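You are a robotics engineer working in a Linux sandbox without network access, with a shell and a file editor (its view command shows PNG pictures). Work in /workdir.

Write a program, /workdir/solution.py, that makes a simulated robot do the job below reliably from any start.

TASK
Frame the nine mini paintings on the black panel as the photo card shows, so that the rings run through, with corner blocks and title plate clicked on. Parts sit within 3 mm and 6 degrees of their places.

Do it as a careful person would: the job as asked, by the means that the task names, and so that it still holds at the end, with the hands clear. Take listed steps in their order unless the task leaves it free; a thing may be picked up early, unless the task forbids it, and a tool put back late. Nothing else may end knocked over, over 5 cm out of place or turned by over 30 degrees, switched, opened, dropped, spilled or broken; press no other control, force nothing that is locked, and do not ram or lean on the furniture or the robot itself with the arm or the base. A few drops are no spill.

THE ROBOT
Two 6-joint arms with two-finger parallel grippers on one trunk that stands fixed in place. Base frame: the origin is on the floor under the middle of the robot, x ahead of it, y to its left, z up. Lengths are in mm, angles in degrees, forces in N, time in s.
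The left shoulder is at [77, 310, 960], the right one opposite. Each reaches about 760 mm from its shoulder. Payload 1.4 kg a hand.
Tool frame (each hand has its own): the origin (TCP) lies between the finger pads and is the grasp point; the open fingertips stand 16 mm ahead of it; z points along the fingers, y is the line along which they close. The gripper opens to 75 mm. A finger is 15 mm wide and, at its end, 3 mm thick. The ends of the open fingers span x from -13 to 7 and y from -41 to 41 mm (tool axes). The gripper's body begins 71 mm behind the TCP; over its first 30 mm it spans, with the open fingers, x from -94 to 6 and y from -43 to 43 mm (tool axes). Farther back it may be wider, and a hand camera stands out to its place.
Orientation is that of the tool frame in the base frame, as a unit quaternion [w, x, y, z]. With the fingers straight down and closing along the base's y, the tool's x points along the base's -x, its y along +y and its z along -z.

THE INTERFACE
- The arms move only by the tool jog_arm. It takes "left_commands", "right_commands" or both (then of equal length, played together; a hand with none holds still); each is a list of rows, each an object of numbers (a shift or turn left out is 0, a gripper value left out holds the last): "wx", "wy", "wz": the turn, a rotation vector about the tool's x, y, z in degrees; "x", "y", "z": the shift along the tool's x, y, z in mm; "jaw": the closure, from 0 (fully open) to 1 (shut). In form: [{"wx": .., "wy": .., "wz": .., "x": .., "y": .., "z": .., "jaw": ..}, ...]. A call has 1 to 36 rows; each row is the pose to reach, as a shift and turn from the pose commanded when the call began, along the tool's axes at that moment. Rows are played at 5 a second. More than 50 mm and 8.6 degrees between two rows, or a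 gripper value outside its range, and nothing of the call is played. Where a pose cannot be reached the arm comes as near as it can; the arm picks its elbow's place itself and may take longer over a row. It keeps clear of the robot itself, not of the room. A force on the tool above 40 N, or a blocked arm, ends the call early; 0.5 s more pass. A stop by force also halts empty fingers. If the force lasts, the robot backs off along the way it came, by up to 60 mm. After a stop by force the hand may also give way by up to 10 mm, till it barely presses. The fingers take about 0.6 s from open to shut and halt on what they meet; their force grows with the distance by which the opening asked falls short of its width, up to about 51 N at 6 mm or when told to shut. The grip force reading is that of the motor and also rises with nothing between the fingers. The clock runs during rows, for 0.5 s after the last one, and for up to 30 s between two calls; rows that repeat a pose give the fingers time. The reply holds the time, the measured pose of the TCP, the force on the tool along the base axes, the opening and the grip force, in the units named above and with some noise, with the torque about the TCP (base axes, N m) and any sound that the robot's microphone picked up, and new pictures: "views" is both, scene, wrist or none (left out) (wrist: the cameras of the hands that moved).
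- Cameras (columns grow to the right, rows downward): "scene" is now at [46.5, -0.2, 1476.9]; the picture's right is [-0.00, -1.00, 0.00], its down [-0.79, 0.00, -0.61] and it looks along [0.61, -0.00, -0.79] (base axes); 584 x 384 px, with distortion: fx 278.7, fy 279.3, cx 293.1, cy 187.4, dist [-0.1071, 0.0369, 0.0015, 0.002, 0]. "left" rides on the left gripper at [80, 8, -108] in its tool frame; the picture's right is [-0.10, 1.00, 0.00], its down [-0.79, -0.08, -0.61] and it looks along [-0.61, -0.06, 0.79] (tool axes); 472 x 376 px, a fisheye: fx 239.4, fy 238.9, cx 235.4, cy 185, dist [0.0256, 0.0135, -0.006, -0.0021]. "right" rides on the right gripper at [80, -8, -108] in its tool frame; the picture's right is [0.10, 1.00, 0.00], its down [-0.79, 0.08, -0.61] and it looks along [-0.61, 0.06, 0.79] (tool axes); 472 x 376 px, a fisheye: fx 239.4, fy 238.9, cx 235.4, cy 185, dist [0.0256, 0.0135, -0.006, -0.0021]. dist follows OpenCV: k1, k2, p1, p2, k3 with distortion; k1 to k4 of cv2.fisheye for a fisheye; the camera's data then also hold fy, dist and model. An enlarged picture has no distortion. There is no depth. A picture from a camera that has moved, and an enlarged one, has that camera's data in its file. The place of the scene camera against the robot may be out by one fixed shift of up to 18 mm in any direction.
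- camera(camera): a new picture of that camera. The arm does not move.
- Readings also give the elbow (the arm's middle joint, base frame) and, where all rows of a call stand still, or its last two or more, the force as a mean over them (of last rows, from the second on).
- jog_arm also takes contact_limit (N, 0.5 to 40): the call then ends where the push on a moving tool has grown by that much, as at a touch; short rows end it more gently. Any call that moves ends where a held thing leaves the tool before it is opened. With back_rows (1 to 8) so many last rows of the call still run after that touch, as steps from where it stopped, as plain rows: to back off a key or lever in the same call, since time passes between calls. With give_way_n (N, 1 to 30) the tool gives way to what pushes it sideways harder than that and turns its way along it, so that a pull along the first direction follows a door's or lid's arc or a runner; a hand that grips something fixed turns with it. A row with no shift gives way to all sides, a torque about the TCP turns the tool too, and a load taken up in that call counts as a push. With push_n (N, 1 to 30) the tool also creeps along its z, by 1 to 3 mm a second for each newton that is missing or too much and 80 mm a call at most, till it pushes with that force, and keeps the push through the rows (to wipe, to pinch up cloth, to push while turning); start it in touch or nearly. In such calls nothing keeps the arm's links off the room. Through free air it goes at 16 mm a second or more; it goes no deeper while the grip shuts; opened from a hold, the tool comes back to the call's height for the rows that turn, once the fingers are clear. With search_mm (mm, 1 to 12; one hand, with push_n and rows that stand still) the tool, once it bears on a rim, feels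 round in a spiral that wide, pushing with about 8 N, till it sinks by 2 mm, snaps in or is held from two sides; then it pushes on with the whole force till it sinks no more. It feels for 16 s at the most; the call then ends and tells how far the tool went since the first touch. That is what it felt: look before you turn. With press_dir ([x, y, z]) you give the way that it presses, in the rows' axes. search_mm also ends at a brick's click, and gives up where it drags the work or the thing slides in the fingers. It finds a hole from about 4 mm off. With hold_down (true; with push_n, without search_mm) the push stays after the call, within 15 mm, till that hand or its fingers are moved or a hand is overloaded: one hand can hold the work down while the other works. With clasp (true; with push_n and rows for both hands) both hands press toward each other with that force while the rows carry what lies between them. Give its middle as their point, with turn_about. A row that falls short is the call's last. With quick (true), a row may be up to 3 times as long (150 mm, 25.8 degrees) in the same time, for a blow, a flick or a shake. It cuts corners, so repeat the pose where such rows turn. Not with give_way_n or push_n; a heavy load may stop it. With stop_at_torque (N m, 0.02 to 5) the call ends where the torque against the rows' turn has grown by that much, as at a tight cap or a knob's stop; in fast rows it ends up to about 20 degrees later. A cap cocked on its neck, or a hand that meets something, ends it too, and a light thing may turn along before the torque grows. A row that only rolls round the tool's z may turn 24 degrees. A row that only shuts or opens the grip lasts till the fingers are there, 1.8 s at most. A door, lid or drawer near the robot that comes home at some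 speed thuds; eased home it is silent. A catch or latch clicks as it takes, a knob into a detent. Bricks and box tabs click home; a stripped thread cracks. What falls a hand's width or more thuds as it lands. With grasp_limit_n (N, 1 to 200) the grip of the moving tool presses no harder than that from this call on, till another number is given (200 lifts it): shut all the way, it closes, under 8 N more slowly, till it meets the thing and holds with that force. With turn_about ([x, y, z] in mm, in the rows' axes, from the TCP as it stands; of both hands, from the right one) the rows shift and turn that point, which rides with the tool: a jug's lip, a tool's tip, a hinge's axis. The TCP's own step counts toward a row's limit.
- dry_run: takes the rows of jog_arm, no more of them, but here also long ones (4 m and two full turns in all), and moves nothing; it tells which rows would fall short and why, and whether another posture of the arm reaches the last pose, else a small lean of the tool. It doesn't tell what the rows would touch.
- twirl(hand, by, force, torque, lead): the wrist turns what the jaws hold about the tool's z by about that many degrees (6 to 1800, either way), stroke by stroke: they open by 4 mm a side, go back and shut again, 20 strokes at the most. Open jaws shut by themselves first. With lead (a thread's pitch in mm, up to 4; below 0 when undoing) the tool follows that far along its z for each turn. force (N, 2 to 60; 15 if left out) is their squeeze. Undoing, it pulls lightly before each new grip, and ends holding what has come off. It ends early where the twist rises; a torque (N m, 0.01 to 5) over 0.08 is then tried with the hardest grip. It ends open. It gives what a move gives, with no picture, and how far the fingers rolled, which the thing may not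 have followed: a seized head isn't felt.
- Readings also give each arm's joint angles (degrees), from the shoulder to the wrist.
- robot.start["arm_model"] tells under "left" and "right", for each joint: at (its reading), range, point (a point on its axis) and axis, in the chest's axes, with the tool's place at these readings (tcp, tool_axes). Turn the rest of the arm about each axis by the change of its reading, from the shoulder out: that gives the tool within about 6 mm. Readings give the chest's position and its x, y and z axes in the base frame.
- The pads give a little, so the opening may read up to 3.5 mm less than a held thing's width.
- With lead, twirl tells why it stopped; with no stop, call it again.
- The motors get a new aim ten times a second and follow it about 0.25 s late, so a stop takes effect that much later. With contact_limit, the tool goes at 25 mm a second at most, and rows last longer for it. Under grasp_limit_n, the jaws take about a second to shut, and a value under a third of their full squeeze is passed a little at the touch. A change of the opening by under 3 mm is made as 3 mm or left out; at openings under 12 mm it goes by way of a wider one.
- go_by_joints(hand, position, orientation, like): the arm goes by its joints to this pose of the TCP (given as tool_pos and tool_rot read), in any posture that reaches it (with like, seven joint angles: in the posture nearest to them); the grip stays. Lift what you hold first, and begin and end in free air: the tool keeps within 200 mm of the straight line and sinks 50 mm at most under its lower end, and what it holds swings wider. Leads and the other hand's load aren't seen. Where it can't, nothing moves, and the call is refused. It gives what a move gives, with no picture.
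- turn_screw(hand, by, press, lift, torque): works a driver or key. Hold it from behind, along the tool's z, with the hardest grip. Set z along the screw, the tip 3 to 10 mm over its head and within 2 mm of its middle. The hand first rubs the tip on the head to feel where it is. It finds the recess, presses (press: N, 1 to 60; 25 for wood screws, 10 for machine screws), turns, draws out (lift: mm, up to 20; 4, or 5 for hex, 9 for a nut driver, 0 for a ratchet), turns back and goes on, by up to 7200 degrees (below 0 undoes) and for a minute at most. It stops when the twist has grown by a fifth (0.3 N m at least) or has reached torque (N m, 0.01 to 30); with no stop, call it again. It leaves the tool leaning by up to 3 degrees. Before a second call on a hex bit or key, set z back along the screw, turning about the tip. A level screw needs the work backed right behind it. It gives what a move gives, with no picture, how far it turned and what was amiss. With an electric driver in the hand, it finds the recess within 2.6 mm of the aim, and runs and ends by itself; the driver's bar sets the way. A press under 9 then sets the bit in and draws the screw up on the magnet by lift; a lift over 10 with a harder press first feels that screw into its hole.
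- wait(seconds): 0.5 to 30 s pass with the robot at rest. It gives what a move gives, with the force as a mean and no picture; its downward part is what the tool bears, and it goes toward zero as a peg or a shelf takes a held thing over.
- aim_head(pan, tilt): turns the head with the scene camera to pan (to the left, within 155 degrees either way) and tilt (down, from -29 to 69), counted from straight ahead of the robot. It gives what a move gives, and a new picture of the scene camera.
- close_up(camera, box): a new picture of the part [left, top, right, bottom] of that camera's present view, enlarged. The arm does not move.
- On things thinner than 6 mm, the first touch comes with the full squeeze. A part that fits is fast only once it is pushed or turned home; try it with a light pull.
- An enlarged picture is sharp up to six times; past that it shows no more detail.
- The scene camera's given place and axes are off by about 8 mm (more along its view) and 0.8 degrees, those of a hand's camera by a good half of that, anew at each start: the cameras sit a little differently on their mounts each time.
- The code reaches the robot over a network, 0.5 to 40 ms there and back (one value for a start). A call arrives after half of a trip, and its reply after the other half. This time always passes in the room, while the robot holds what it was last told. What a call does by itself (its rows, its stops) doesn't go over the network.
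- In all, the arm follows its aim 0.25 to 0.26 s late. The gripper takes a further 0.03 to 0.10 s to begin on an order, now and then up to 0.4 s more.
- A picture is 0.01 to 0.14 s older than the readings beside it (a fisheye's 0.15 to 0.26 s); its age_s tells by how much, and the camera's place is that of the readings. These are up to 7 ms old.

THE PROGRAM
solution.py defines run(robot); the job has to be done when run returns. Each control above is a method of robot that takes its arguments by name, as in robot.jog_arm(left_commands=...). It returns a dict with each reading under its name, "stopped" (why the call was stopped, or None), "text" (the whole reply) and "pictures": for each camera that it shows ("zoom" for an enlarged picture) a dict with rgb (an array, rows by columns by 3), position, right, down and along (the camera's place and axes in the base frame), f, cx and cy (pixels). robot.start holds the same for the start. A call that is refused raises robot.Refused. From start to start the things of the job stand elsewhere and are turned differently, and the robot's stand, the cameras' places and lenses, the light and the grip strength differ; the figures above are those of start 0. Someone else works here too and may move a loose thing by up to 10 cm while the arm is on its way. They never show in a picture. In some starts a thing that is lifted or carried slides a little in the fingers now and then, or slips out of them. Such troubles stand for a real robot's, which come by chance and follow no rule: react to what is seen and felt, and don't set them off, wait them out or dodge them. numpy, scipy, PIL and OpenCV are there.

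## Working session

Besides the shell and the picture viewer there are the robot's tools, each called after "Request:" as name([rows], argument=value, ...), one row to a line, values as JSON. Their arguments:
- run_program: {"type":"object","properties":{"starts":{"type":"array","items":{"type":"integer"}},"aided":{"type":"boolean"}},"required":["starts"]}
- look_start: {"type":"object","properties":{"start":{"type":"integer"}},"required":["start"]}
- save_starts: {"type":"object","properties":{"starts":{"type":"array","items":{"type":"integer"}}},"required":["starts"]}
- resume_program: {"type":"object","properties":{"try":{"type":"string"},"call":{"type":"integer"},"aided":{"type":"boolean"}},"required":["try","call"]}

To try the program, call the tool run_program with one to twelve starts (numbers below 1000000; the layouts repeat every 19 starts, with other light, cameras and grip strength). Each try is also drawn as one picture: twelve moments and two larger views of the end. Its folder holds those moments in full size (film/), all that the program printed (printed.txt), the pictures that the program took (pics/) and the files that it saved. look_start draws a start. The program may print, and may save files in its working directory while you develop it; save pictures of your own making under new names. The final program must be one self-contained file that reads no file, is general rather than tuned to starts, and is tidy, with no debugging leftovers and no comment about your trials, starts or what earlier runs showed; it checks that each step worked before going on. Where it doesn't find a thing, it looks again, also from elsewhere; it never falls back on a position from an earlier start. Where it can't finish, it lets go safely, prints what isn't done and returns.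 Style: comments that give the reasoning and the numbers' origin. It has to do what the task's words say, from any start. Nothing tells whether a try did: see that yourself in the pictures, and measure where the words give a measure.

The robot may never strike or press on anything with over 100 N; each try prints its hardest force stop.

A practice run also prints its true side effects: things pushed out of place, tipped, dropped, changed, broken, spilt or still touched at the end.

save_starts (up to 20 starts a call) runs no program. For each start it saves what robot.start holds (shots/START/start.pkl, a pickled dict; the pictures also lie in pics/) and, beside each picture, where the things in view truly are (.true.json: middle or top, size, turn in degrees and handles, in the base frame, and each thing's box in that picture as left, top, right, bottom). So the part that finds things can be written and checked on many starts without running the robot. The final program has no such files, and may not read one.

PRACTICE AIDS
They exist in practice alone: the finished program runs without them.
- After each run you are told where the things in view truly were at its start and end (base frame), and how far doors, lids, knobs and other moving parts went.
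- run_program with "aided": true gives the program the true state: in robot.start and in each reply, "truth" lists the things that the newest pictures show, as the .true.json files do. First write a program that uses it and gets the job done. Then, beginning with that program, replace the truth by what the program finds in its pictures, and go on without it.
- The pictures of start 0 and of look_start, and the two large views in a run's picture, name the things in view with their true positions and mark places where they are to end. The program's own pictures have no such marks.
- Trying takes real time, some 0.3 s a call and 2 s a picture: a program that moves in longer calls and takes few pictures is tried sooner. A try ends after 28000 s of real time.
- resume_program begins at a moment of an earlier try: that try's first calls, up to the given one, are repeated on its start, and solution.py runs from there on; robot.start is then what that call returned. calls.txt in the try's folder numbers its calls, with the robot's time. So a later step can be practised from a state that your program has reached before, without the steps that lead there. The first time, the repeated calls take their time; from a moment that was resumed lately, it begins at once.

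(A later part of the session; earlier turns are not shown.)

```bash
cd /workdir && ls && wc -l src/* && cat build.sh && cat src/60_hands.py
```

```text
build.sh
dev
pics
runs
shots
solution.py
src
start0
view
   244 src/10_geometry.py
   153 src/15_models.py
   221 src/20_vision.py
   286 src/30_arm.py
    83 src/40_card.py
   436 src/45_bench.py
   347 src/50_plan.py
    56 src/55_head.py
   415 src/60_hands.py
   171 src/70_job.py
  2412 total
#!/bin/sh
# ./build.sh      -> final solution.py ; ./build.sh dbg -> with tracing
cd /workdir
python3 - "$@" <<'P'
import glob,sys
s='\n\n'.join(open(f).read().strip('\n')+'\n' for f in sorted(glob.glob('src/*.py')))
if len(sys.argv)>1:
    s+='\n\nimport time,pickle\n'+open('dev/dbg.py').read()
    for f in sys.argv[2:]: s+='\n'+open(f).read()
open('solution.py','w').write(s)
P
# ----------------------------------------------------------------------------
# The work of one hand. It looks before and after each step.
# ----------------------------------------------------------------------------

CRUISE = 64.0   # over the table: 17 mm above the tallest thing, and no hard fall for a part that slips
# The shut fingers with their tips at the origin, in all the ways in which they can press on it.
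PRESSES = np.array([turn(z=yaw) @ turn(y=180 - lean) @ turn(x=tilt) @ shift(1, 0, -FINGER_TIP)
                    for yaw in range(0, 360, 15) for lean in range(-25, 26, 5) for tilt in (-12, 0, 12)])


class Trouble(Exception):
    """A step has not worked. The table is looked over and the work is planned anew."""


def upright(position, yaw=0.0):
    """The tool with its fingers down and its camera facing along `yaw`."""
    return shift(*position) @ turn(z=yaw) @ turn(y=180)


class Hand:
    # How far a thing may be from where it was last seen: three shifts, three turns.
    PANEL_DOUBT = np.array([0.7, 0.7, 0.05, 0.02, 0.02, 0.2])
    PART_DOUBT = np.array([3.0, 3.0, 0.5, 0.3, 0.3, 3.0])
    LEANING_DOUBT = np.array([3.0, 3.0, 2.5, 4.0, 4.0, 3.0])

    def __init__(self, robot, name):
        self.arm, self.side = Arm(robot, name), 1 if name == 'left' else -1
        self.bench, self.parked, self.ready = None, False, False

    # Getting about.

    def travel(self, tool, opening=None):
        arm, self.parked = self.arm, False
        points = arm.points(max(arm.opening, opening or 0))
        arm.settle()
        rows = arm.route(tool, points, self.bench.level + CRUISE if self.bench else 0)
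        if self.bench:
            card, frame = self.bench.stand
            for retreat in (60, 120, 200):
                swept = transform(inverse(frame) @ shift(*arm.errors[10:13]) @ np.array(rows), points)
                gaps = card.distance(swept.reshape(-1, 3), 60.0).reshape(len(rows), -1).min(axis=1)
                if gaps.min() > min(25, gaps[0] - 3, gaps[-1] - 3):
                    break
                rows = arm.route(tool, points, self.bench.level + CRUISE, retreat)
        self.check(arm.jog(rows, opening))

    def move(self, tool, **options):
        self.check(self.arm.move(tool, **options))

    def check(self, went_through):
        if not went_through:
            raise Trouble(self.arm.reply['stopped'])

    def park(self):
        """Beside the trunk, where the hand hides nothing from the head and is out of the other's way."""
        if not self.parked:
            self.travel(upright(self.arm.base + (70, 260 * self.side, 0), 75 * self.side))
            self.parked = True

    def above(self, tool, gap, opening=None):
        """The pose raised till the hand and its load are `gap` above all that is near them."""
        points = np.vstack([self.arm.points(opening), self.arm.points(0)])
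        lack = gap - self.bench.terrain().gap(transform(tool, points), round(gap * 0.8))
        return shift(z=max(lack, 0)) @ tool

    def lower(self, tool, limit=8):
        """Goes down gently. Tells by how much it falls short. Friction can feign a touch, so it tries again."""
        for _ in range(3):
            before = self.arm.tool()
            arrived = self.arm.move(tool, step=5, contact_limit=limit)
            short = self.arm.tool()[2, 3] - tool[2, 3]
            if arrived or short < 2 or apart(before, self.arm.tool())[0] < 1:
                break
        return short

    # Looking.

    def locate(self, view, shape, guesses, others):
        """Where a thing is, of which `guesses` hold likely poses and their doubts; None if it is not there.

        What differs from the expected is shared out between the thing's pose and the
        arm's errors, so that the hand is then right against the thing.
        """
        tool = self.arm.tool()
        tcp, lever, best = tool[:3, 3], np.eye(6), (0.0,)
        for wide in (False, True):
            for frame, doubt in guesses:
                lever[:3, 3:] = np.radians(np.cross(np.eye(3), tcp - frame[:3, 3])).T
                own = lever @ np.diag(doubt ** 2) @ lever.T
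                spread = np.sqrt(self.arm.spread() ** 2 + np.diag(own))
                starts = [frame]
                if wide:
                    distance = length(frame[:3, 3] - view.camera[:3, 3])
                    angle = min(math.degrees(3 * spread[:3].max() / distance) + spread[3:5].max(), 12)
                    starts = slide_guesses(shape, frame, view, others, angle, rolls=np.array([-1.3, 0, 1.3]) * spread[5],
                                           scales=1 + np.array([-1.5, 0, 1.5]) * spread[2] / distance)
                for start in starts:
                    fit = refine(shape, start, [view], 3 * spread, others, pivot=tcp, prior=frame)
                    seen = frame @ inverse(fit.pose) @ tool
                    # A fit is the less likely the farther it strays, and the freer it was to do so.
                    score = fit.support - 0.004 * ((twist_between(tool, seen) / spread) ** 2).sum() - 0.01 * doubt[3]
                    best = max(best, (score, frame, seen, fit.covariance, own), key=lambda item: item[0])
            if best[0] > 0.68:
                break
        if best[0] < 0.42:
            return None
        _, frame, seen, covariance, own = best
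        twist = -own @ self.arm.learn(seen, covariance + own)
        return shift(*twist[:3]) @ turn_about(twist[3:], tcp) @ frame

    def picture_of(self, points, border=12):
        return self.arm.close_up(transform(inverse(self.arm.tool()), points), border)

    def find_part(self, part):
        """Finds a loose part. Tells whether it is the way round that the plan took it to be."""
        bench = self.bench
        view = self.arm.view(self.picture_of(transform(part.pose, part.shape.corners), 30))
        ground, guesses = bench.terrain(part), []
        for frame in [ground.rest(part.kind, part.pose, margin) for margin in (0, -3, 3)]:
            if all(max(apart(frame, other)) > 0.5 for other, _ in guesses):
                flat = min(abs(frame[2, 2] - lying[2, 2]) for lying in part.kind.lyings) < 1e-4
                guesses.append((frame, self.PART_DOUBT if flat else self.LEANING_DOUBT))
        if np.ptp(ground.at(transform(part.pose, part.kind.skin), 3)) > 0.5:
            guesses.append((part.pose, self.LEANING_DOUBT))
        found = self.locate(view, part.shape, guesses, bench.things(part))
        if found is None:
            bench.misses.append((part.kind, part.middle()))
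            raise Trouble(f'the {part} is not where it was')
        part.pose = found
        return bench.identify(view, part)

    def find_panel(self, picture, *left_out):
        bench = self.bench
        others = [(part.shape, part.pose) for part in bench.loose() + list(left_out)] + bench.fixtures()[1:]
        found = self.locate(self.arm.view(picture, load=True), bench.assembly(*left_out),
                            [(bench.panel, self.PANEL_DOUBT)], others)
        if found is None:
            raise Trouble('the panel is not where it was')
        bench.move_panel(found)

    def find_load(self, picture, known=True):
        """How the part sits in the fingers. They hold its sides; along them it may have slid or swung.

        Once that is known, only a clearly better fit changes it: the edges of the
        things behind the part would otherwise draw it away bit by bit.
        """
        arm, part = self.arm, self.arm.load
        view, pivot = View(picture, arm.mount, arm.screens()), np.array([0, 0, FINGER_TIP - 6])
        others = [(shape, inverse(arm.tool()) @ frame) for shape, frame in self.bench.things()]

        def fitted(start, spread, reaches):
            return refine(part.shape, start, [view], spread, others, reaches, pivot, arm.hold)

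        fit = fitted(arm.hold, [1.5, 0.4, 1.5, 0.3, 1.5, 0.3], (6, 3, 3))
        if known:
            kept = fitted(arm.hold, [0.003] * 6, (3,))
            fit = fit if fit.support > kept.support + 0.08 else kept
        if fit.support < 0.7:
            starts = [start for swing in (-10, -5, 0, 5, 10) for start in slide_guesses(
                part.shape, turn_about((0, swing, 0), pivot) @ arm.hold, view, others, 4, 1, scales=(0.96, 1, 1.04))]
            other = max((fitted(start, [8, 0.4, 8, 0.3, 10, 0.3], (10, 5, 3, 3)) for start in starts),
                        key=lambda fit: fit.support)
            fit = other if other.support > fit.support + 0.12 else fit
        if fit.support < 0.3:
            raise Trouble(f'the {part} is not seen in the fingers')
        arm.hold = fit.pose

    def get_bearings(self):
        """Finds the camera's place on the hand, and the arm's errors from two views of the panel."""
        arm, middle = self.arm, self.bench.panel[:3, 3]
        fits = []
        for yaw in (20, 45, 0):  # facing outward, the black fingers are seen against something light
            self.travel(upright((370, arm.base[1] + 30 * self.side, self.bench.level + 160), yaw * self.side), FULL_OPENING)
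            fits.append(arm.find_fingers())
            if fits[-1].support > 0.8:
                break
        arm.mount = inverse(max(fits, key=lambda fit: fit.support).pose) @ arm.mount
        for bearing, height in ((55, 135), (5, 100)):
            yaw = heading(middle - arm.base) - self.side * (bearing - 35)
            place = middle + rotation((0, 0, yaw)) @ (-150, 0, height)
            place -= unit((place - arm.base) * (1, 1, 0)) * max(0, length((place - arm.base)[:2]) - 440)
            self.travel(upright(place, heading(middle - place)))
            self.find_panel(self.picture_of(transform(self.bench.panel, PANEL.solids[0].corners), 25))
        self.ready = True

    # Taking and letting go.

    def approach(self, place, opening, look):
        """Brings the fingers down to the pose that place() gives, unless a look on the way says no."""
        self.travel(self.above(place(), 18, opening), opening)
        if not look():
            return False
        for _ in range(4):
            self.move(self.above(place(), 5, opening))
            if not look():
                return False
            miss = twist_between(self.arm.tool(), place())
            if length(miss[:2]) < 2 and length(miss[3:]) < 2:
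                break
        if length(miss[:2]) > 5 or length(miss[3:]) > 6:
            raise Trouble('the hand does not get to its place')
        if self.lower(place()) > 3.5:
            self.arm.move(shift(z=25) @ self.arm.tool())
            raise Trouble('the fingers came down on something')
        return True

    def shut(self, width, squeeze):
        """The pads give, so the opening may read up to 3.5 mm under the width."""
        self.arm.grip(0, 3, grasp_limit_n=squeeze)
        if not -4 < self.arm.opening - width < 2.5:
            self.release()
            raise Trouble('the fingers did not close on the part')

    def look_for_holes(self, rail, tool):
        """A rail on its side shows which side its holes are on only to a camera that faces it."""
        tools = np.array([shift(z=45) @ turn_about((0, 0, yaw), tool[:3, 3]) @ tool for yaw in (-90, -70, -50, 50, 70, 90)])
        self.travel(self.above(tools[(strain(self.arm, tools) + (0, 1, 3, 3, 1, 0)).argmin()], 30, 60), 60)
        return self.find_part(rail)

    def pick(self, part, grasp):
        """Takes a part up. Tells whether it did: one that is not the way round it seemed needs a new plan."""
        arm, ground = self.arm, self.bench.terrain(part)
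        spare = next((spare for spare in (24, 18, 13, 9) if clear_of(ground, part.pose @ grasp.frame, grasp.width + spare, 3)), 7)
        opening = min(grasp.width + spare, FULL_OPENING)

        def place():
            tool = part.pose @ grasp.frame
            return shift(z=np.clip(1 - ground.gap(transform(tool, hand_points(round(opening))[0])), 0, 3)) @ tool

        if part.kind is RAIL and abs(part.pose[2, 2]) < 0.7 and not self.look_for_holes(part, place()):
            return False
        if not self.approach(place, opening, lambda: self.find_part(part)):
            return False
        self.shut(grasp.width, part.kind.squeeze)
        # The closing fingers square the part to themselves and centre it.
        hold = inverse(arm.tool()) @ part.pose
        hold = turn_about(turn_onto(hold[:3, :3] @ grasp.frame[:3, 1], Y_AXIS), Z_AXIS * FINGER_TIP) @ hold
        arm.load, arm.hold = part, shift(y=-transform(hold, grasp.frame[:3, 3])[1]) @ hold
        part.grip, part.clicked, part.looks = (arm, grasp), False, 0
        self.move(self.above(arm.tool(), 18), step=12)
        self.find_load(arm.close_up(transform(arm.hold, part.shape.corners), 20), known=False)
        return True

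    def check_load(self):
        """Strikes a part that has slipped out of the fingers off the list, to be looked for anew."""
        part = self.arm.load
        if part and self.arm.grip(None) is not None and self.arm.opening < part.grip[1].width - 6:
            self.bench.parts.remove(part)
            self.arm.load = None

    def release(self, away=Z_AXIS):
        """Opens by 3.5 mm a side, which is clear of the neighbours, and draws the fingers off."""
        arm = self.arm
        if arm.load:
            arm.load.pose, arm.load.grip, arm.load = arm.tool() @ arm.hold, None, None
        arm.grip(min(arm.opening + 7, FULL_OPENING), 3)
        arm.move(shift(*22 * away) @ arm.tool(), step=8)

    def set_down(self, goal, rest):
        arm, part = self.arm, self.arm.load
        self.travel(self.above(goal @ inverse(arm.hold), 12))
        with contextlib.suppress(Trouble):  # the touch tells enough where the picture does not
            self.find_load(arm.close_up(transform(arm.hold, part.shape.corners), 20))
        if self.lower(shift(z=-3) @ goal @ inverse(arm.hold)) > 9:
            raise Trouble(f'something lies where the {part} was to go')
        self.release(-arm.tool()[:3, 2] if apart(goal, rest)[1] > 1 else Z_AXIS)
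        part.pose = rest

    # Seating.

    def picture_of_seat(self, kind, seat, frame):
        """A picture of a part at `frame`, with 35 mm of the panel round its seat."""
        around = rectangle(kind.size[0] + 70, kind.size[1] + 70, 0)
        return self.picture_of(np.vstack([transform(seat, around), transform(frame, kind.shape.corners)]))

    def look_at_seat(self, goal):
        """Where the held part's holes are against its seat, from one picture of both."""
        arm, kind = self.arm, self.arm.load.kind
        picture = self.picture_of_seat(kind, self.bench.panel @ goal, arm.tool() @ arm.hold)
        self.find_load(picture)
        self.find_panel(picture)
        return transform(inverse(self.bench.panel @ goal) @ arm.tool() @ arm.hold, ENTRIES[kind])

    def seat(self, seat, goal):
        arm, part, kind = self.arm, self.arm.load, self.arm.load.kind
        # A corner block has only half a millimetre between the rails' ends: it comes in from outside.
        outward = 4 * np.sign(goal[:3, 3]) * (kind is CORNER)
        snaps = arm.snaps

        def aim(height, aside=0):
            return self.bench.panel @ shift(*(aside + height * Z_AXIS)) @ goal @ inverse(arm.hold)

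        def is_on():
            # On a peg's chamfer a part is 1.2 mm down, and its height is seen to about 1 mm.
            return self.look_at_seat(goal)[:, 2].max() < 0.7 * kind.entry

        self.travel(self.above(aim(0, outward), 18))
        self.look_at_seat(goal)
        if kind is CORNER:
            self.move(aim(kind.entry + 4, outward), step=12)
            self.look_at_seat(goal)
        for _ in range(3):
            for _ in range(5):
                self.move(aim(kind.entry + 3), step=12)
                miss = self.look_at_seat(goal) - ENTRIES[kind]
                error = np.linalg.norm(miss[:, :2], axis=1).max()
                if error < 1.1 and np.ptp(miss[:, 2]) < 1.5:
                    break
            if error > 3.5:
                raise Trouble(f'the {part} cannot be brought over its seat')
            self.lower(aim(CORNER_DROP if kind is CORNER else -1))
            if is_on():
                break
            arm.push_down(6, 2, search_mm=3)
            if is_on():
                break
            self.move(shift(z=8) @ arm.tool())
        else:
            raise Trouble(f'the {part} does not go onto its seat')
        self.release()
        part.seat, part.pose, part.clicked = seat, self.bench.panel @ goal, arm.snaps > snaps
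        self.confirm(part)

    def confirm(self, part):
        """Makes sure of a seated part under the hand. One that does not sit right counts as loose again."""
        part.looks += 1
        if self.sits(part) and part.kind.clicks and not part.clicked:
            self.press(part)
        part.home = part.seat is not None and (part.clicked or not part.kind.clicks or part.looks > 2)

    def sits(self, part):
        """Whether a part is down on its seat, and the right way round."""
        bench, kind = self.bench, part.kind
        picture = self.picture_of_seat(kind, part.pose, part.pose)
        self.find_panel(picture, part)
        seat, view = part.pose, self.arm.view(picture)
        fits = [refine(kind.shape, shift(z=height) @ seat, [view], [1, 1, 5, 2, 2, 2], bench.things(part), (5, 3, 3), prior=seat)
                for height in (0, kind.entry / 2, kind.entry)]
        fit = max(fits, key=lambda fit: fit.support + 0.05 * (fit is fits[0]))
        if fit.support < 0.35:
            bench.parts.remove(part)
            raise Trouble(f'the {part} is not on its seat')
        holes = transform(inverse(seat) @ fit.pose, ENTRIES[kind]) - ENTRIES[kind]
        if holes[:, 2].max() > kind.entry - 2.5 or np.abs(holes[:, :2]).max() > 3:
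            part.seat, part.pose = None, fit.pose
        elif not bench.identify(view, part):
            part.seat = None
        return part.seat is not None

    def press(self, part):
        """Presses a part home with the shut fingertips till it clicks.

        The wrist gives way by some 5 degrees for each N m, so the tips are set as
        nearly under it as the arm's reach allows.
        """
        arm, snaps = self.arm, self.arm.snaps

        def tools(height):
            return shift(*transform(part.pose, 2 * part.kind.middle) + height * Z_AXIS) @ PRESSES

        posture, tips = Posture(arm.base, tools(0)), tools(0)[:, :3] @ (0, 0, FINGER_TIP, 1)
        levers = (np.linalg.norm((tips - posture.wrist)[:, :2], axis=1)
                  + np.abs(np.linalg.norm((tips - arm.base)[:, :2], axis=1) - SHOULDER_OFFSET - posture.radius))
        costs = strain(arm, tools(0)) + levers / 30 + angles_to(tools(0), arm.tool()) / 120
        best = (costs + 100 * ~clear_of(self.bench.terrain(), tools(5), 0, 3)).argmin()
        self.travel(tools(16)[best], 0)
        self.find_panel(self.picture_of_seat(part.kind, part.pose, part.pose))
        for force in (26, 30):  # push fits are said to take up to about 25 N
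            self.move(tools(7)[best])
            arm.push_down(force, 8)
            part.clicked = arm.snaps > snaps
            arm.move(shift(z=16) @ arm.tool())
            if part.clicked:
                return
        arm.move(tools(30)[best], opening=50)
        self.sits(part)

    # Moving things along the table.

    def nudge(self, part, grasp, rest, stroke, press):
        arm = self.arm
        if self.approach(lambda: part.pose @ grasp.frame, 0, lambda: self.find_part(part)):
            start = shift(z=-press) @ arm.command
            went = arm.jog(arm.line(arm.command, start, 5) + arm.line(start, shift(*stroke) @ start, 6))
            arm.jog(arm.line(arm.command, shift(z=30) @ arm.reading, 8))
            part.pose = rest
            self.check(went)

    def slide_panel(self, station, frame, grasp):
        """Draws the panel along by a pad or a painting at `frame`."""
        arm, bench = self.arm, self.bench

        def look():
            self.find_panel(self.picture_of(transform(bench.panel @ frame, rectangle(150, 150, 0))))
            return True

        self.approach(lambda: bench.panel @ frame @ grasp.frame, grasp.width + 12, look)
        self.shut(grasp.width, 40)
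        hold = inverse(arm.tool()) @ bench.panel
        end = arm.as_read(station @ inverse(hold))
        try:
            # The panel takes about 9 N, under which the soft wrist trails by 45 mm and 10
            # degrees. So the command is moved on by what is missing, and up or down so as not to press.
            for target in arm.line(arm.reading, end, 15) + [end] * 4:
                missing = twist_between(arm.reading, target)
                missing[2] = np.clip(arm.force[2] / 4, -3, 3)
                if length(missing[:2]) > 3:
                    self.check(arm.jog(arm.line(arm.command, nudged(arm.command, missing), 6)))
                if apart(arm.command, arm.reading)[0] > 90:
                    raise Trouble('the panel does not slide')
        finally:
            arm.jog(arm.line(arm.command, arm.reading, 10))
            moved = arm.tool() @ hold
            bench.move_panel(shift(*moved[:2, 3], bench.panel[2, 3]) @ turn(z=heading(moved[:3, 0])))
            self.release()
```

```bash
cd /workdir && cat src/30_arm.py src/15_models.py
```

```text
# ----------------------------------------------------------------------------
# One arm: its kinematics, where it truly is, and its moves.
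# ----------------------------------------------------------------------------

# Link lengths, from robot.start['arm_model'].
SHOULDER_OFFSET, UPPER_ARM, FOREARM, ELBOW_ZERO = 20.0, 264.0, 252.2, 13.8
WRIST_LINK, WRIST_TO_TCP = 74.0, np.array([44.6, 0.0, 166.0])


class Posture:
    """The joint angles that give a tool pose (or many), and how far they are from their limits."""

    def __init__(self, base, tool):
        self.base, self.tool = base, tool
        self.wrist = tool[..., :3, 3] - tool[..., :3, :3] @ WRIST_TO_TCP
        x, y, z = np.moveaxis(self.wrist - base, -1, 0)
        azimuth = np.arctan2(y, x)
        cos, sin = np.cos(azimuth)[..., None], np.sin(azimuth)[..., None]
        # The tool's three axes: their parts outward in the arm's plane, beside it and upward.
        out = cos * tool[..., 0, :3] + sin * tool[..., 1, :3]
        side, up = cos * tool[..., 1, :3] - sin * tool[..., 0, :3], tool[..., 2, :3]
        pitch = np.arctan2(out[..., 2], up[..., 2]) % (2 * np.pi)
        hinge = np.cos(pitch)[..., None] * out - np.sin(pitch)[..., None] * up
        self.radius = np.hypot(x, y) - SHOULDER_OFFSET - WRIST_LINK * np.sin(pitch)
        self.height = z - WRIST_LINK * np.cos(pitch)
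        self.stretch = stretch = np.hypot(self.radius, self.height)
        bend = np.arccos(np.clip((stretch ** 2 - UPPER_ARM ** 2 - FOREARM ** 2) / (2 * UPPER_ARM * FOREARM), -1, 1))
        self.lift = (np.arctan2(self.radius, self.height)
                     - np.arctan2(FOREARM * np.sin(bend), UPPER_ARM + FOREARM * np.cos(bend)))
        self.azimuth, self.pitch, self.yaw, self.roll = np.degrees(
            [azimuth, pitch, np.arcsin(np.clip(side[..., 2], -1, 1)), np.arctan2(-hinge[..., 1], hinge[..., 0])])
        flex = self.pitch - np.degrees(self.lift + bend) - ELBOW_ZERO
        # By dry runs, the trunk is met when the camera or the carriage come back to x = 175,
        # or when the arm swings across it by 70 degrees.
        rear = np.minimum(tool[..., 0, :] @ (90, 0, -122, 1), tool[..., 0, :] @ (-90, 0, -85, 1) - 10)
        # One number for the room left: degrees at a joint, or 2 mm of reach.
        self.room = np.min([(UPPER_ARM + FOREARM - stretch) / 2, (self.radius - 110) / 2, (rear - 170) / 2,
                            88 - abs(flex), 88 - abs(self.yaw), 118 - abs(self.roll),
                            86 - abs(self.azimuth - math.copysign(14, base[1]))], axis=0)

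    def knuckle(self):
        """Where the forearm ends."""
        return self.base + rotation((0, 0, self.azimuth)) @ (SHOULDER_OFFSET + self.radius, 0, self.height)

    def error_map(self):
        """How the tool's true pose (shift, turn) depends on the arm's error terms.

        The terms are: six joint zeros; sag of the shoulder, elbow and two wrist
        joints in proportion to their levers; the base's place; a local rest.
        """
        out, side, _ = rotation((0, 0, self.azimuth)).T
        pitch = math.radians(self.pitch)
        shoulder = self.base + SHOULDER_OFFSET * out
        elbow = shoulder + UPPER_ARM * (math.sin(self.lift) * out + math.cos(self.lift) * Z_AXIS)
        axes = np.array([Z_AXIS, side, side, side, math.cos(pitch) * out - math.sin(pitch) * Z_AXIS, self.tool[:3, 2]])
        pivots = np.array([self.base, shoulder, elbow, self.knuckle(), self.wrist, self.wrist])
        joints = np.vstack([np.radians(np.cross(axes, self.tool[:3, 3] - pivots)).T, axes.T])
        levers = [self.radius / 400 - 1, (pivots[3] - elbow) @ out / 250 - 1,
                  math.sin(pitch), math.sin(math.radians(self.yaw))]
        return np.hstack([joints, joints[:, 1:5] * levers, np.eye(6)[:, :3], np.eye(6)])


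def tool_between(base, first, last, share):
    """A tool pose on the way between two postures, with each wrist joint turning evenly."""
    def mix(a, b):
        return a + share * (b - a)
    knuckle = mix(first.knuckle(), last.knuckle())
    link = rotation((0, 0, heading(knuckle - base)))
    # The straight way is bent outward where it would pass close by the shoulder.
    knuckle += link[:, 0] * max(0, min(first.radius, last.radius, 260) + SHOULDER_OFFSET - (knuckle - base) @ link[:, 0])
    link = link @ rotation((0, mix(first.pitch, last.pitch), 0))
    axes = link @ rotation((-mix(first.yaw, last.yaw), 0, 0)) @ rotation((0, 0, mix(first.roll, last.roll)))
    position = knuckle + WRIST_LINK * link[:, 2] + axes @ WRIST_TO_TCP
    position[2] = max(position[2], mix(first.tool[2, 3], last.tool[2, 3]))
    return pose(axes, position)


def nudged(frame, twist):
    return pose(rotation(twist[3:]) @ frame[:3, :3], frame[:3, 3] + twist[:3])


def twist_between(start, end):
    return np.r_[end[:3, 3] - start[:3, 3], rotation_vector(end[:3, :3] @ start[:3, :3].T)]


class Arm:
    """Poses given to an arm are true ones; it allows for its own errors."""

    # Spread of the error terms: the readings are said to be some mm and 2 to 6 degrees off.
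    LOCAL_SPREAD = np.array([1.5, 1.5, 1.5, 0.4, 0.4, 0.4])
    ERROR_SPREAD = np.r_[1, 1, 1, 2.5, 2.5, 2.5, 0.6, 0.6, 1, 1, 12, 12, 8, LOCAL_SPREAD]

    def __init__(self, robot, name):
        self.robot, self.name = robot, name
        start = robot.start
        points = start['arm_model'][name]['point']
        self.base = np.array([points[0][0], points[0][1], points[1][2]]) + start['chest position']
        self.errors = np.zeros(len(self.ERROR_SPREAD))
        self.doubt = np.diag(self.ERROR_SPREAD ** 2)
        self.failures = []      # tool poses at which a step went wrong
        self.snaps = 0          # clicks heard so far
        self.take(start)
        self.command = self.reading.copy()
        picture = start['pictures'][name]
        self.mount = inverse(self.reading) @ given_pose(picture)
        self.lens = View(picture, np.eye(4))
        self.load = self.hold = None  # the part in the fingers, and its pose in the tool frame

    def take(self, reply):
        w, x, y, z = reply[self.name + '_tool_rot']
        self.reading = pose(Rotation.from_quat([x, y, z, w]).as_matrix(), reply[self.name + '_tool_pos'])
        self.opening = reply[self.name + '_grip_width']
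        self.force = np.array(reply[self.name + '_wrist_force'])
        self.reply = reply
        self.listen(reply)

    def listen(self, reply):
        self.snaps += any(word in str(reply.get('heard')) for word in ('snap', 'click'))

    # Where the tool truly is.

    def error_at(self, reading):
        return Posture(self.base, reading).error_map() @ self.errors

    def tool(self):
        return nudged(self.reading, self.error_at(self.reading))

    def as_read(self, tool):
        reading = tool
        for _ in range(3):
            reading = nudged(tool, -self.error_at(reading))
        return reading

    def spread(self):
        slopes = Posture(self.base, self.reading).error_map()
        return np.sqrt(np.diag(slopes @ self.doubt @ slopes.T))

    def learn(self, tool, covariance):
        """Kalman update of the error terms with a seen tool pose. Gives the weighted surprise."""
        slopes = Posture(self.base, self.reading).error_map()
        weights = np.linalg.inv(slopes @ self.doubt @ slopes.T + covariance)
        surprise = weights @ (twist_between(self.reading, tool) - slopes @ self.errors)
        self.errors += self.doubt @ slopes.T @ surprise
        self.doubt -= self.doubt @ slopes.T @ weights @ slopes @ self.doubt
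        return surprise

    def forget(self, distance, angle):
        """Play in the joints makes the local rest fade with every move."""
        keep = np.ones(len(self.errors))
        keep[-6:] = 0.9 * math.exp(-distance / 120 - angle / 40)
        self.errors *= keep
        self.doubt *= np.outer(keep, keep)
        self.doubt[-6:, -6:] += np.diag((1 - keep[-6:] ** 2) * self.LOCAL_SPREAD ** 2)

    def note_failure(self):
        """Other ways are preferred from now on, and the next look searches 4 mm and 0.8 degrees wider."""
        self.failures.append(self.tool())
        self.doubt += np.diag((self.ERROR_SPREAD / 3) ** 2)

    def points(self, opening=None):
        """Points on the hand and on what it holds."""
        points = gripper_points(self.opening if opening is None else opening)
        return np.vstack([points, transform(self.hold, self.load.kind.skin)]) if self.load else points

    # Moves.

    def jog(self, commands, opening=None, **options):
        """Plays commanded poses, one a row. Tells whether they ran to their end."""
        before = self.reading
        # A row may step 50 mm and 8.6 degrees at the most, and a call has 36 rows.
        commands = [blend(a, b, (k + 1) / count) for a, b in zip([self.command] + commands, commands)
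                    for count in [1 + int(max(np.divide(apart(a, b), (48, 8.3))))] for k in range(count)]
        for first in range(0, len(commands), 36):
            rows = []
            for command in commands[first:first + 36]:
                step = inverse(self.command) @ command
                rows.append(dict(zip(('x', 'y', 'z', 'wx', 'wy', 'wz'),
                                     map(float, [*step[:3, 3], *rotation_vector(step)]))))
                if opening is not None:
                    rows[-1]['jaw'] = float(np.clip(1 - opening / FULL_OPENING, 0, 1))
            self.take(self.robot.jog_arm(**{self.name + '_commands': rows}, **options))
            self.command = command
            if self.reply['stopped'] or 'push_n' in options:
                self.command = self.reading.copy()
                break
        self.forget(*apart(before, self.reading))
        return not (commands and self.reply['stopped'])

    @staticmethod
    def paced(way, step):
        """Poses along way(share) in rows of `step` mm or 7.5 degrees, easing in and out."""
        shares = np.linspace(0, 1, 21)
        poses = [way(share) for share in shares]
        rows = np.cumsum([0] + [max(d / step, a / 7.5, 1e-6) for d, a in map(apart, poses, poses[1:])])
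        count = math.ceil(rows[-1] + (rows[-1] > 1.5))
        marks = np.clip((np.arange(1, count + 1) - 0.5) / (count - 1), 0, 1) if count > 2 \
            else np.arange(1, count + 1) / count
        return [way(np.interp(mark * rows[-1], rows, shares)) for mark in marks]

    def line(self, start, end, step):
        return [] if max(apart(start, end)) < 0.02 else self.paced(lambda share: blend(start, end, share), step)

    def in_reach(self, command):
        posture = Posture(self.base, command)
        excess = max(0.0, posture.stretch - UPPER_ARM - FOREARM + 3)
        return shift(*rotation((0, 0, posture.azimuth))[:, 0] * -excess) @ command

    def route(self, tool, points, level, retreat=0.0):
        """Commands that take the tool up till its points are above the level, across, and down.

        With `retreat` the crossing is made that much nearer to the shoulder.
        """
        start, end = self.command, self.as_read(tool)
        level -= min(self.error_at(start)[2], self.error_at(end)[2])

        def raised(command):
            return self.in_reach(shift(z=max(0.0, level - transform(command, points)[:, 2].min())) @ command)

        def drawn_in(command):
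            posture = Posture(self.base, command)
            back = np.clip(posture.radius - 300, 0, retreat)
            return shift(*rotation((0, 0, posture.azimuth))[:, 0] * -back) @ command

        first, last = (Posture(self.base, drawn_in(raised(command))) for command in (start, end))
        rows = self.line(start, raised(start), 25) + self.line(raised(start), first.tool, 35)
        rows += self.paced(lambda share: raised(tool_between(self.base, first, last, share)), 30 if self.load else 42)
        return rows + self.line(last.tool, raised(end), 35) + self.line(raised(end), end, 20)

    def settle(self):
        """Allows for the gap between where the tool was sent and where it is.

        Friction stops it about 0.6 mm off at random, and making up for all of that
        would overshoot. A gap four times as wide is no chance.
        """
        self.command = blend(self.command, self.reading, 1 if apart(self.command, self.reading)[0] > 2.5 else 0.4)

    def move(self, tool, step=25, opening=None, **options):
        self.settle()
        return self.jog(self.line(self.command, self.as_read(tool), step), opening, **options)

    def push_down(self, force, rows, **options):
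        return self.grip(None, rows, push_n=force, press_dir=[float(-value) for value in self.command[2, :3]], **options)

    def grip(self, opening, rows=1, **options):
        return self.jog([self.command] * rows, opening, **options)

    # Its camera.

    def screens(self, load=False, margin=1.5):
        back = inverse(self.mount)
        result = [(gripper_shape(self.opening), back, margin)]
        if load and self.load:
            result.append((self.load.shape, back @ self.hold, margin))
        return result

    def find_fingers(self):
        """The fingers' fit in the camera's picture, by which it tells where it sits: some way off its given place."""
        picture = self.close_up(np.array(list(itertools.product([0], (-42, 42), (-30, 20)))))
        fingers, view = Shape(*finger_solids(self.opening)), View(picture, self.mount)
        guesses = [guess for scale in np.arange(0.84, 1.17, 0.04)
                   for guess in slide_guesses(fingers, np.eye(4), view, (), 5, 1, scales=[scale])]
        return max((refine(fingers, guess, [view], [5, 5, 5, 0.4, 0.4, 0.4], pivot=self.mount[:3, 3], prior=np.eye(4))
                    for guess in guesses), key=lambda fit: fit.support)

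    def close_up(self, points, border=12):
        """An enlarged picture that holds these points of the tool frame, as far as the camera sees them."""
        # A picture is a quarter of a second old, and the soft arm needs as long again to come to rest.
        self.take(self.robot.wait(seconds=0.5))
        pixels = self.lens.project(transform(inverse(self.mount), points))
        box = box_around(pixels, border, self.lens, least=80)
        reply = self.robot.close_up(camera=self.name, box=box)
        self.listen(reply)
        return reply['pictures']['zoom']

    def view(self, picture, load=False):
        return View(picture, self.tool() @ self.mount, self.screens(load))


def box_around(pixels, border, view, least):
    size = np.array([view.width, view.height])
    low, high = np.clip(pixels.min(axis=0) - border, 0, size), np.clip(pixels.max(axis=0) + border, 0, size)
    half = np.maximum(high - low, least) / 2
    middle = np.clip((low + high) / 2, half, size - half)
    return [int(value) for value in (*(middle - half), *(middle + half))]


# ----------------------------------------------------------------------------
# The kit's dimensions, measured on close-ups. A part's origin is the middle of
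# its underside; the panel's is on its face under the middle pad, with x to the
# right and y to the top of the picture as the card shows it.
# ----------------------------------------------------------------------------

PANEL_THICKNESS = 11.6
BOARD_THICKNESS = 9.0
PITCH = 64.0            # between the pads
PLINTH_TOP = 7.5        # a painting rests here
BOSS_TOP = 16.4
FRAME_LINE = 111.0      # from the middle to the rails and corner blocks
RAIL_PEGS = 60.0
PEG_TOP = 11.6
PLATE_LINE = -145.0
PLATE_PEGS = 25.0
PLATE_PEG_TOP = 7.0
CELLS = [(column, row) for row in (1, 0, -1) for column in (-1, 0, 1)]


def peg(centre, diameter, top):
    return Solid([circle(diameter, 0, centre), circle(diameter, top - 1.2, centre),
                  circle(diameter - 2.4, top, centre)], creases=0)


def panel_shape():
    solids = [block(256, 288, -PANEL_THICKNESS, 0, (0, -16), rounding=0.8)]
    for cell in CELLS:
        centre = np.array(cell) * PITCH
        solids.append(block(41.4, 41.4, 0, PLINTH_TOP, centre))
        solids.append(Solid([rectangle(32.8, 32.8, PLINTH_TOP, centre), rectangle(32.8, 32.8, 14, centre),
                             rectangle(29, 29, BOSS_TOP, centre)], creases=0.3))
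    for a, b in itertools.product((-1, 1), repeat=2):
        for x, y in ((FRAME_LINE, FRAME_LINE), (RAIL_PEGS, FRAME_LINE), (FRAME_LINE, RAIL_PEGS)):
            solids.append(peg((a * x, b * y), 7.5, PEG_TOP))
    solids += [peg((a * PLATE_PEGS, PLATE_LINE), 5.5, PLATE_PEG_TOP) for a in (-1, 1)]
    return Shape(*solids)


PANEL = panel_shape()
BOARD = Shape(block(260, 300, 0, BOARD_THICKNESS))


class Kind:
    """A kind of part.

    `same` is the turn about its upright axis after which it fits its seat again;
    `entry` how high the boss or peg stands over that seat. `lyings` are the other
    ways in which it can lie; `drops` the ways to let go of it and how it then lies.
    """

    def __init__(self, name, shape, seats, same, entry, squeeze, clicks=False, lyings=(), drops=()):
        self.name, self.shape, self.seats, self.same = name, shape, seats, same
        self.entry, self.squeeze, self.clicks = entry, squeeze, clicks
        self.size = np.ptp(shape.corners, axis=0)
        self.middle = np.array([0, 0, self.size[2] / 2])
        self.skin = shape.skin(4.0)
        self.lyings = [turn(x=angle) for angle in (0, *lyings)]
        self.drops = [(turn(x=held), turn(x=rest)) for held, rest in ((0, 0), *drops)]


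PAINTING = Kind('painting', Shape(block(50, 50, 0, 16, rounding=1.5, creases=0.4)),
                [shift(PITCH * column, PITCH * row, PLINTH_TOP) for column, row in CELLS],
                same=360, entry=BOSS_TOP - PLINTH_TOP, squeeze=25)
# A rail, 20 wide and 26 high, falls back on its foot from a lean of under atan(20 / 26) = 38 degrees.
RAIL = Kind('rail', Shape(block(195, 20, 0, 26, rounding=0.8), lengthwise=0.3),
            [turn(z=90 * k) @ shift(y=FRAME_LINE) for k in range(4)],
            same=180, entry=PEG_TOP, squeeze=40, lyings=[90], drops=[(29, 0), (90, 90), (130, 90)])
# On its side a corner block rests on the edges of its cap and of its stem, 8 degrees off level.
CORNER = Kind('corner block', Shape(block(26, 26, 0, 27, seams=(1,)),
                                    block(34, 34, 26.5, 35, rounding=2.0, creases=0.2)),
              [turn(z=90 * k) @ shift(FRAME_LINE, FRAME_LINE) for k in range(4)],
              same=90, entry=PEG_TOP, squeeze=30, clicks=True, lyings=[82, 180], drops=[(82, 82)])
# The title plate is a bevelled slab of brass on a dark base.
PLATE = Kind('title plate', Shape(block(80, 22, 0, 7), Solid([rectangle(80, 22, 7), rectangle(80, 22, 11), rectangle(77, 19, 12)],
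                                                             creases=0.3, seams=(0,)), lengthwise=0.6),
             [shift(y=PLATE_LINE)], same=360, entry=PLATE_PEG_TOP, squeeze=30, clicks=True)
KINDS = (PAINTING, PLATE, CORNER, RAIL)

HOLES = Shape(*(Solid([circle(9, z, (x, 0)) for z in (-0.1, 0.1)], creases=0) for x in (-RAIL_PEGS, RAIL_PEGS)))
# The points of a part that have to meet the pegs or the boss.
ENTRIES = {PAINTING: rectangle(33, 33, 0), RAIL: np.outer((-RAIL_PEGS, RAIL_PEGS), X_AXIS),
           CORNER: rectangle(20, 20, 0), PLATE: np.outer((-PLATE_PEGS, PLATE_PEGS), X_AXIS)}


class Part:
    """One part, and what is known of it."""

    def __init__(self, kind, frame, cell=None):
        self.kind, self.shape, self.pose = kind, kind.shape, frame
        self.cell = cell        # a painting's place on the card
        self.grip = None        # the arm and the grasp, while it is held
        self.seat = None        # the seat that it is on
        self.home = False       # a hand's camera has seen it sit right there
        self.clicked = False
        self.looks = 0          # how often a hand has looked at it on its seat

    def middle(self):
        return transform(self.pose, self.kind.middle)

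    def __str__(self):
        return self.kind.name if self.cell is None else f'{self.kind.name} {self.cell + 1}'


# ----------------------------------------------------------------------------
# The gripper in its tool frame, from its data sheet and from pictures of it.
# ----------------------------------------------------------------------------

FULL_OPENING = 75.0
FINGER_TIP = 16.0
FINGER_FRONT = 5.5      # the fingers' straight edge, which faces the camera
# Sections of a finger: z, its back edge in x, its thickness.
FINGER = [(-66, -100, 34), (-44, -54, 21), (-28, -37, 14.1), (-12.2, -28, 7.5), (FINGER_TIP, -7.5, 2.9)]


def slab(x0, x1, y0, y1, z):
    return rectangle(x1 - x0, abs(y1 - y0), z, ((x0 + x1) / 2, (y0 + y1) / 2))


def finger_solids(opening):
    solids = []
    for side in (-1, 1):
        rings = [slab(back, FINGER_FRONT, side * opening / 2, side * (opening / 2 + thick), z)
                 for z, back, thick in FINGER]
        solids += [Solid(rings[0:2], weight=0), Solid(rings[1:3], weight=0),
                   Solid(rings[2:4], creases=0, seams=(0, 1)), Solid(rings[3:5], creases=0, seams=(0,))]
    return solids


def gripper_shape(opening):
    """The fingers and the carriage behind them: what a hand's camera sees of it."""
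    return Shape(*finger_solids(opening), block(114, max(opening + 76, 100), -104, -66, (-45, 0), weight=0))


def gripper_points(opening):
    """Points on the gripper, its camera and the wrist, dense at the fingertips."""
    heights, backs, thicks = np.array(FINGER).T
    points = []
    for z in (16, 12, 8, 3, -3, -10, -18, -28, -40, -53, -66):
        back, thick = np.interp(z, heights, backs), np.interp(z, heights, thicks) + 1
        for x in np.linspace(back, FINGER_FRONT + 1, 4 if z > 0 else 6):
            points += [(x, side * (opening / 2 + y), z) for side in (-1, 1) for y in (0, thick)]
    half = max(opening / 2 + 38, 46)
    points += itertools.product(np.linspace(-102, 10, 6), np.linspace(-half, half, 7), (-68, -100))
    for z, radius in ((-135, 32), (-170, 34), (-205, 45), (-245, 45)):
        points += list(circle(2 * radius, z, (-44.5, 0), 8))
    # The camera is a 28 mm cube behind its lens, leaning by 38 degrees, on a stalk.
    cube = np.array(list(itertools.product((-14, 0, 14), (-22, 0, 22), (-14, 14))))
    points += list(transform(shift(90, 0, -122) @ turn(y=-38), cube))
    points += [(x, 0, -122) for x in (10, 35, 60)]
    return np.array(points, float)
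```

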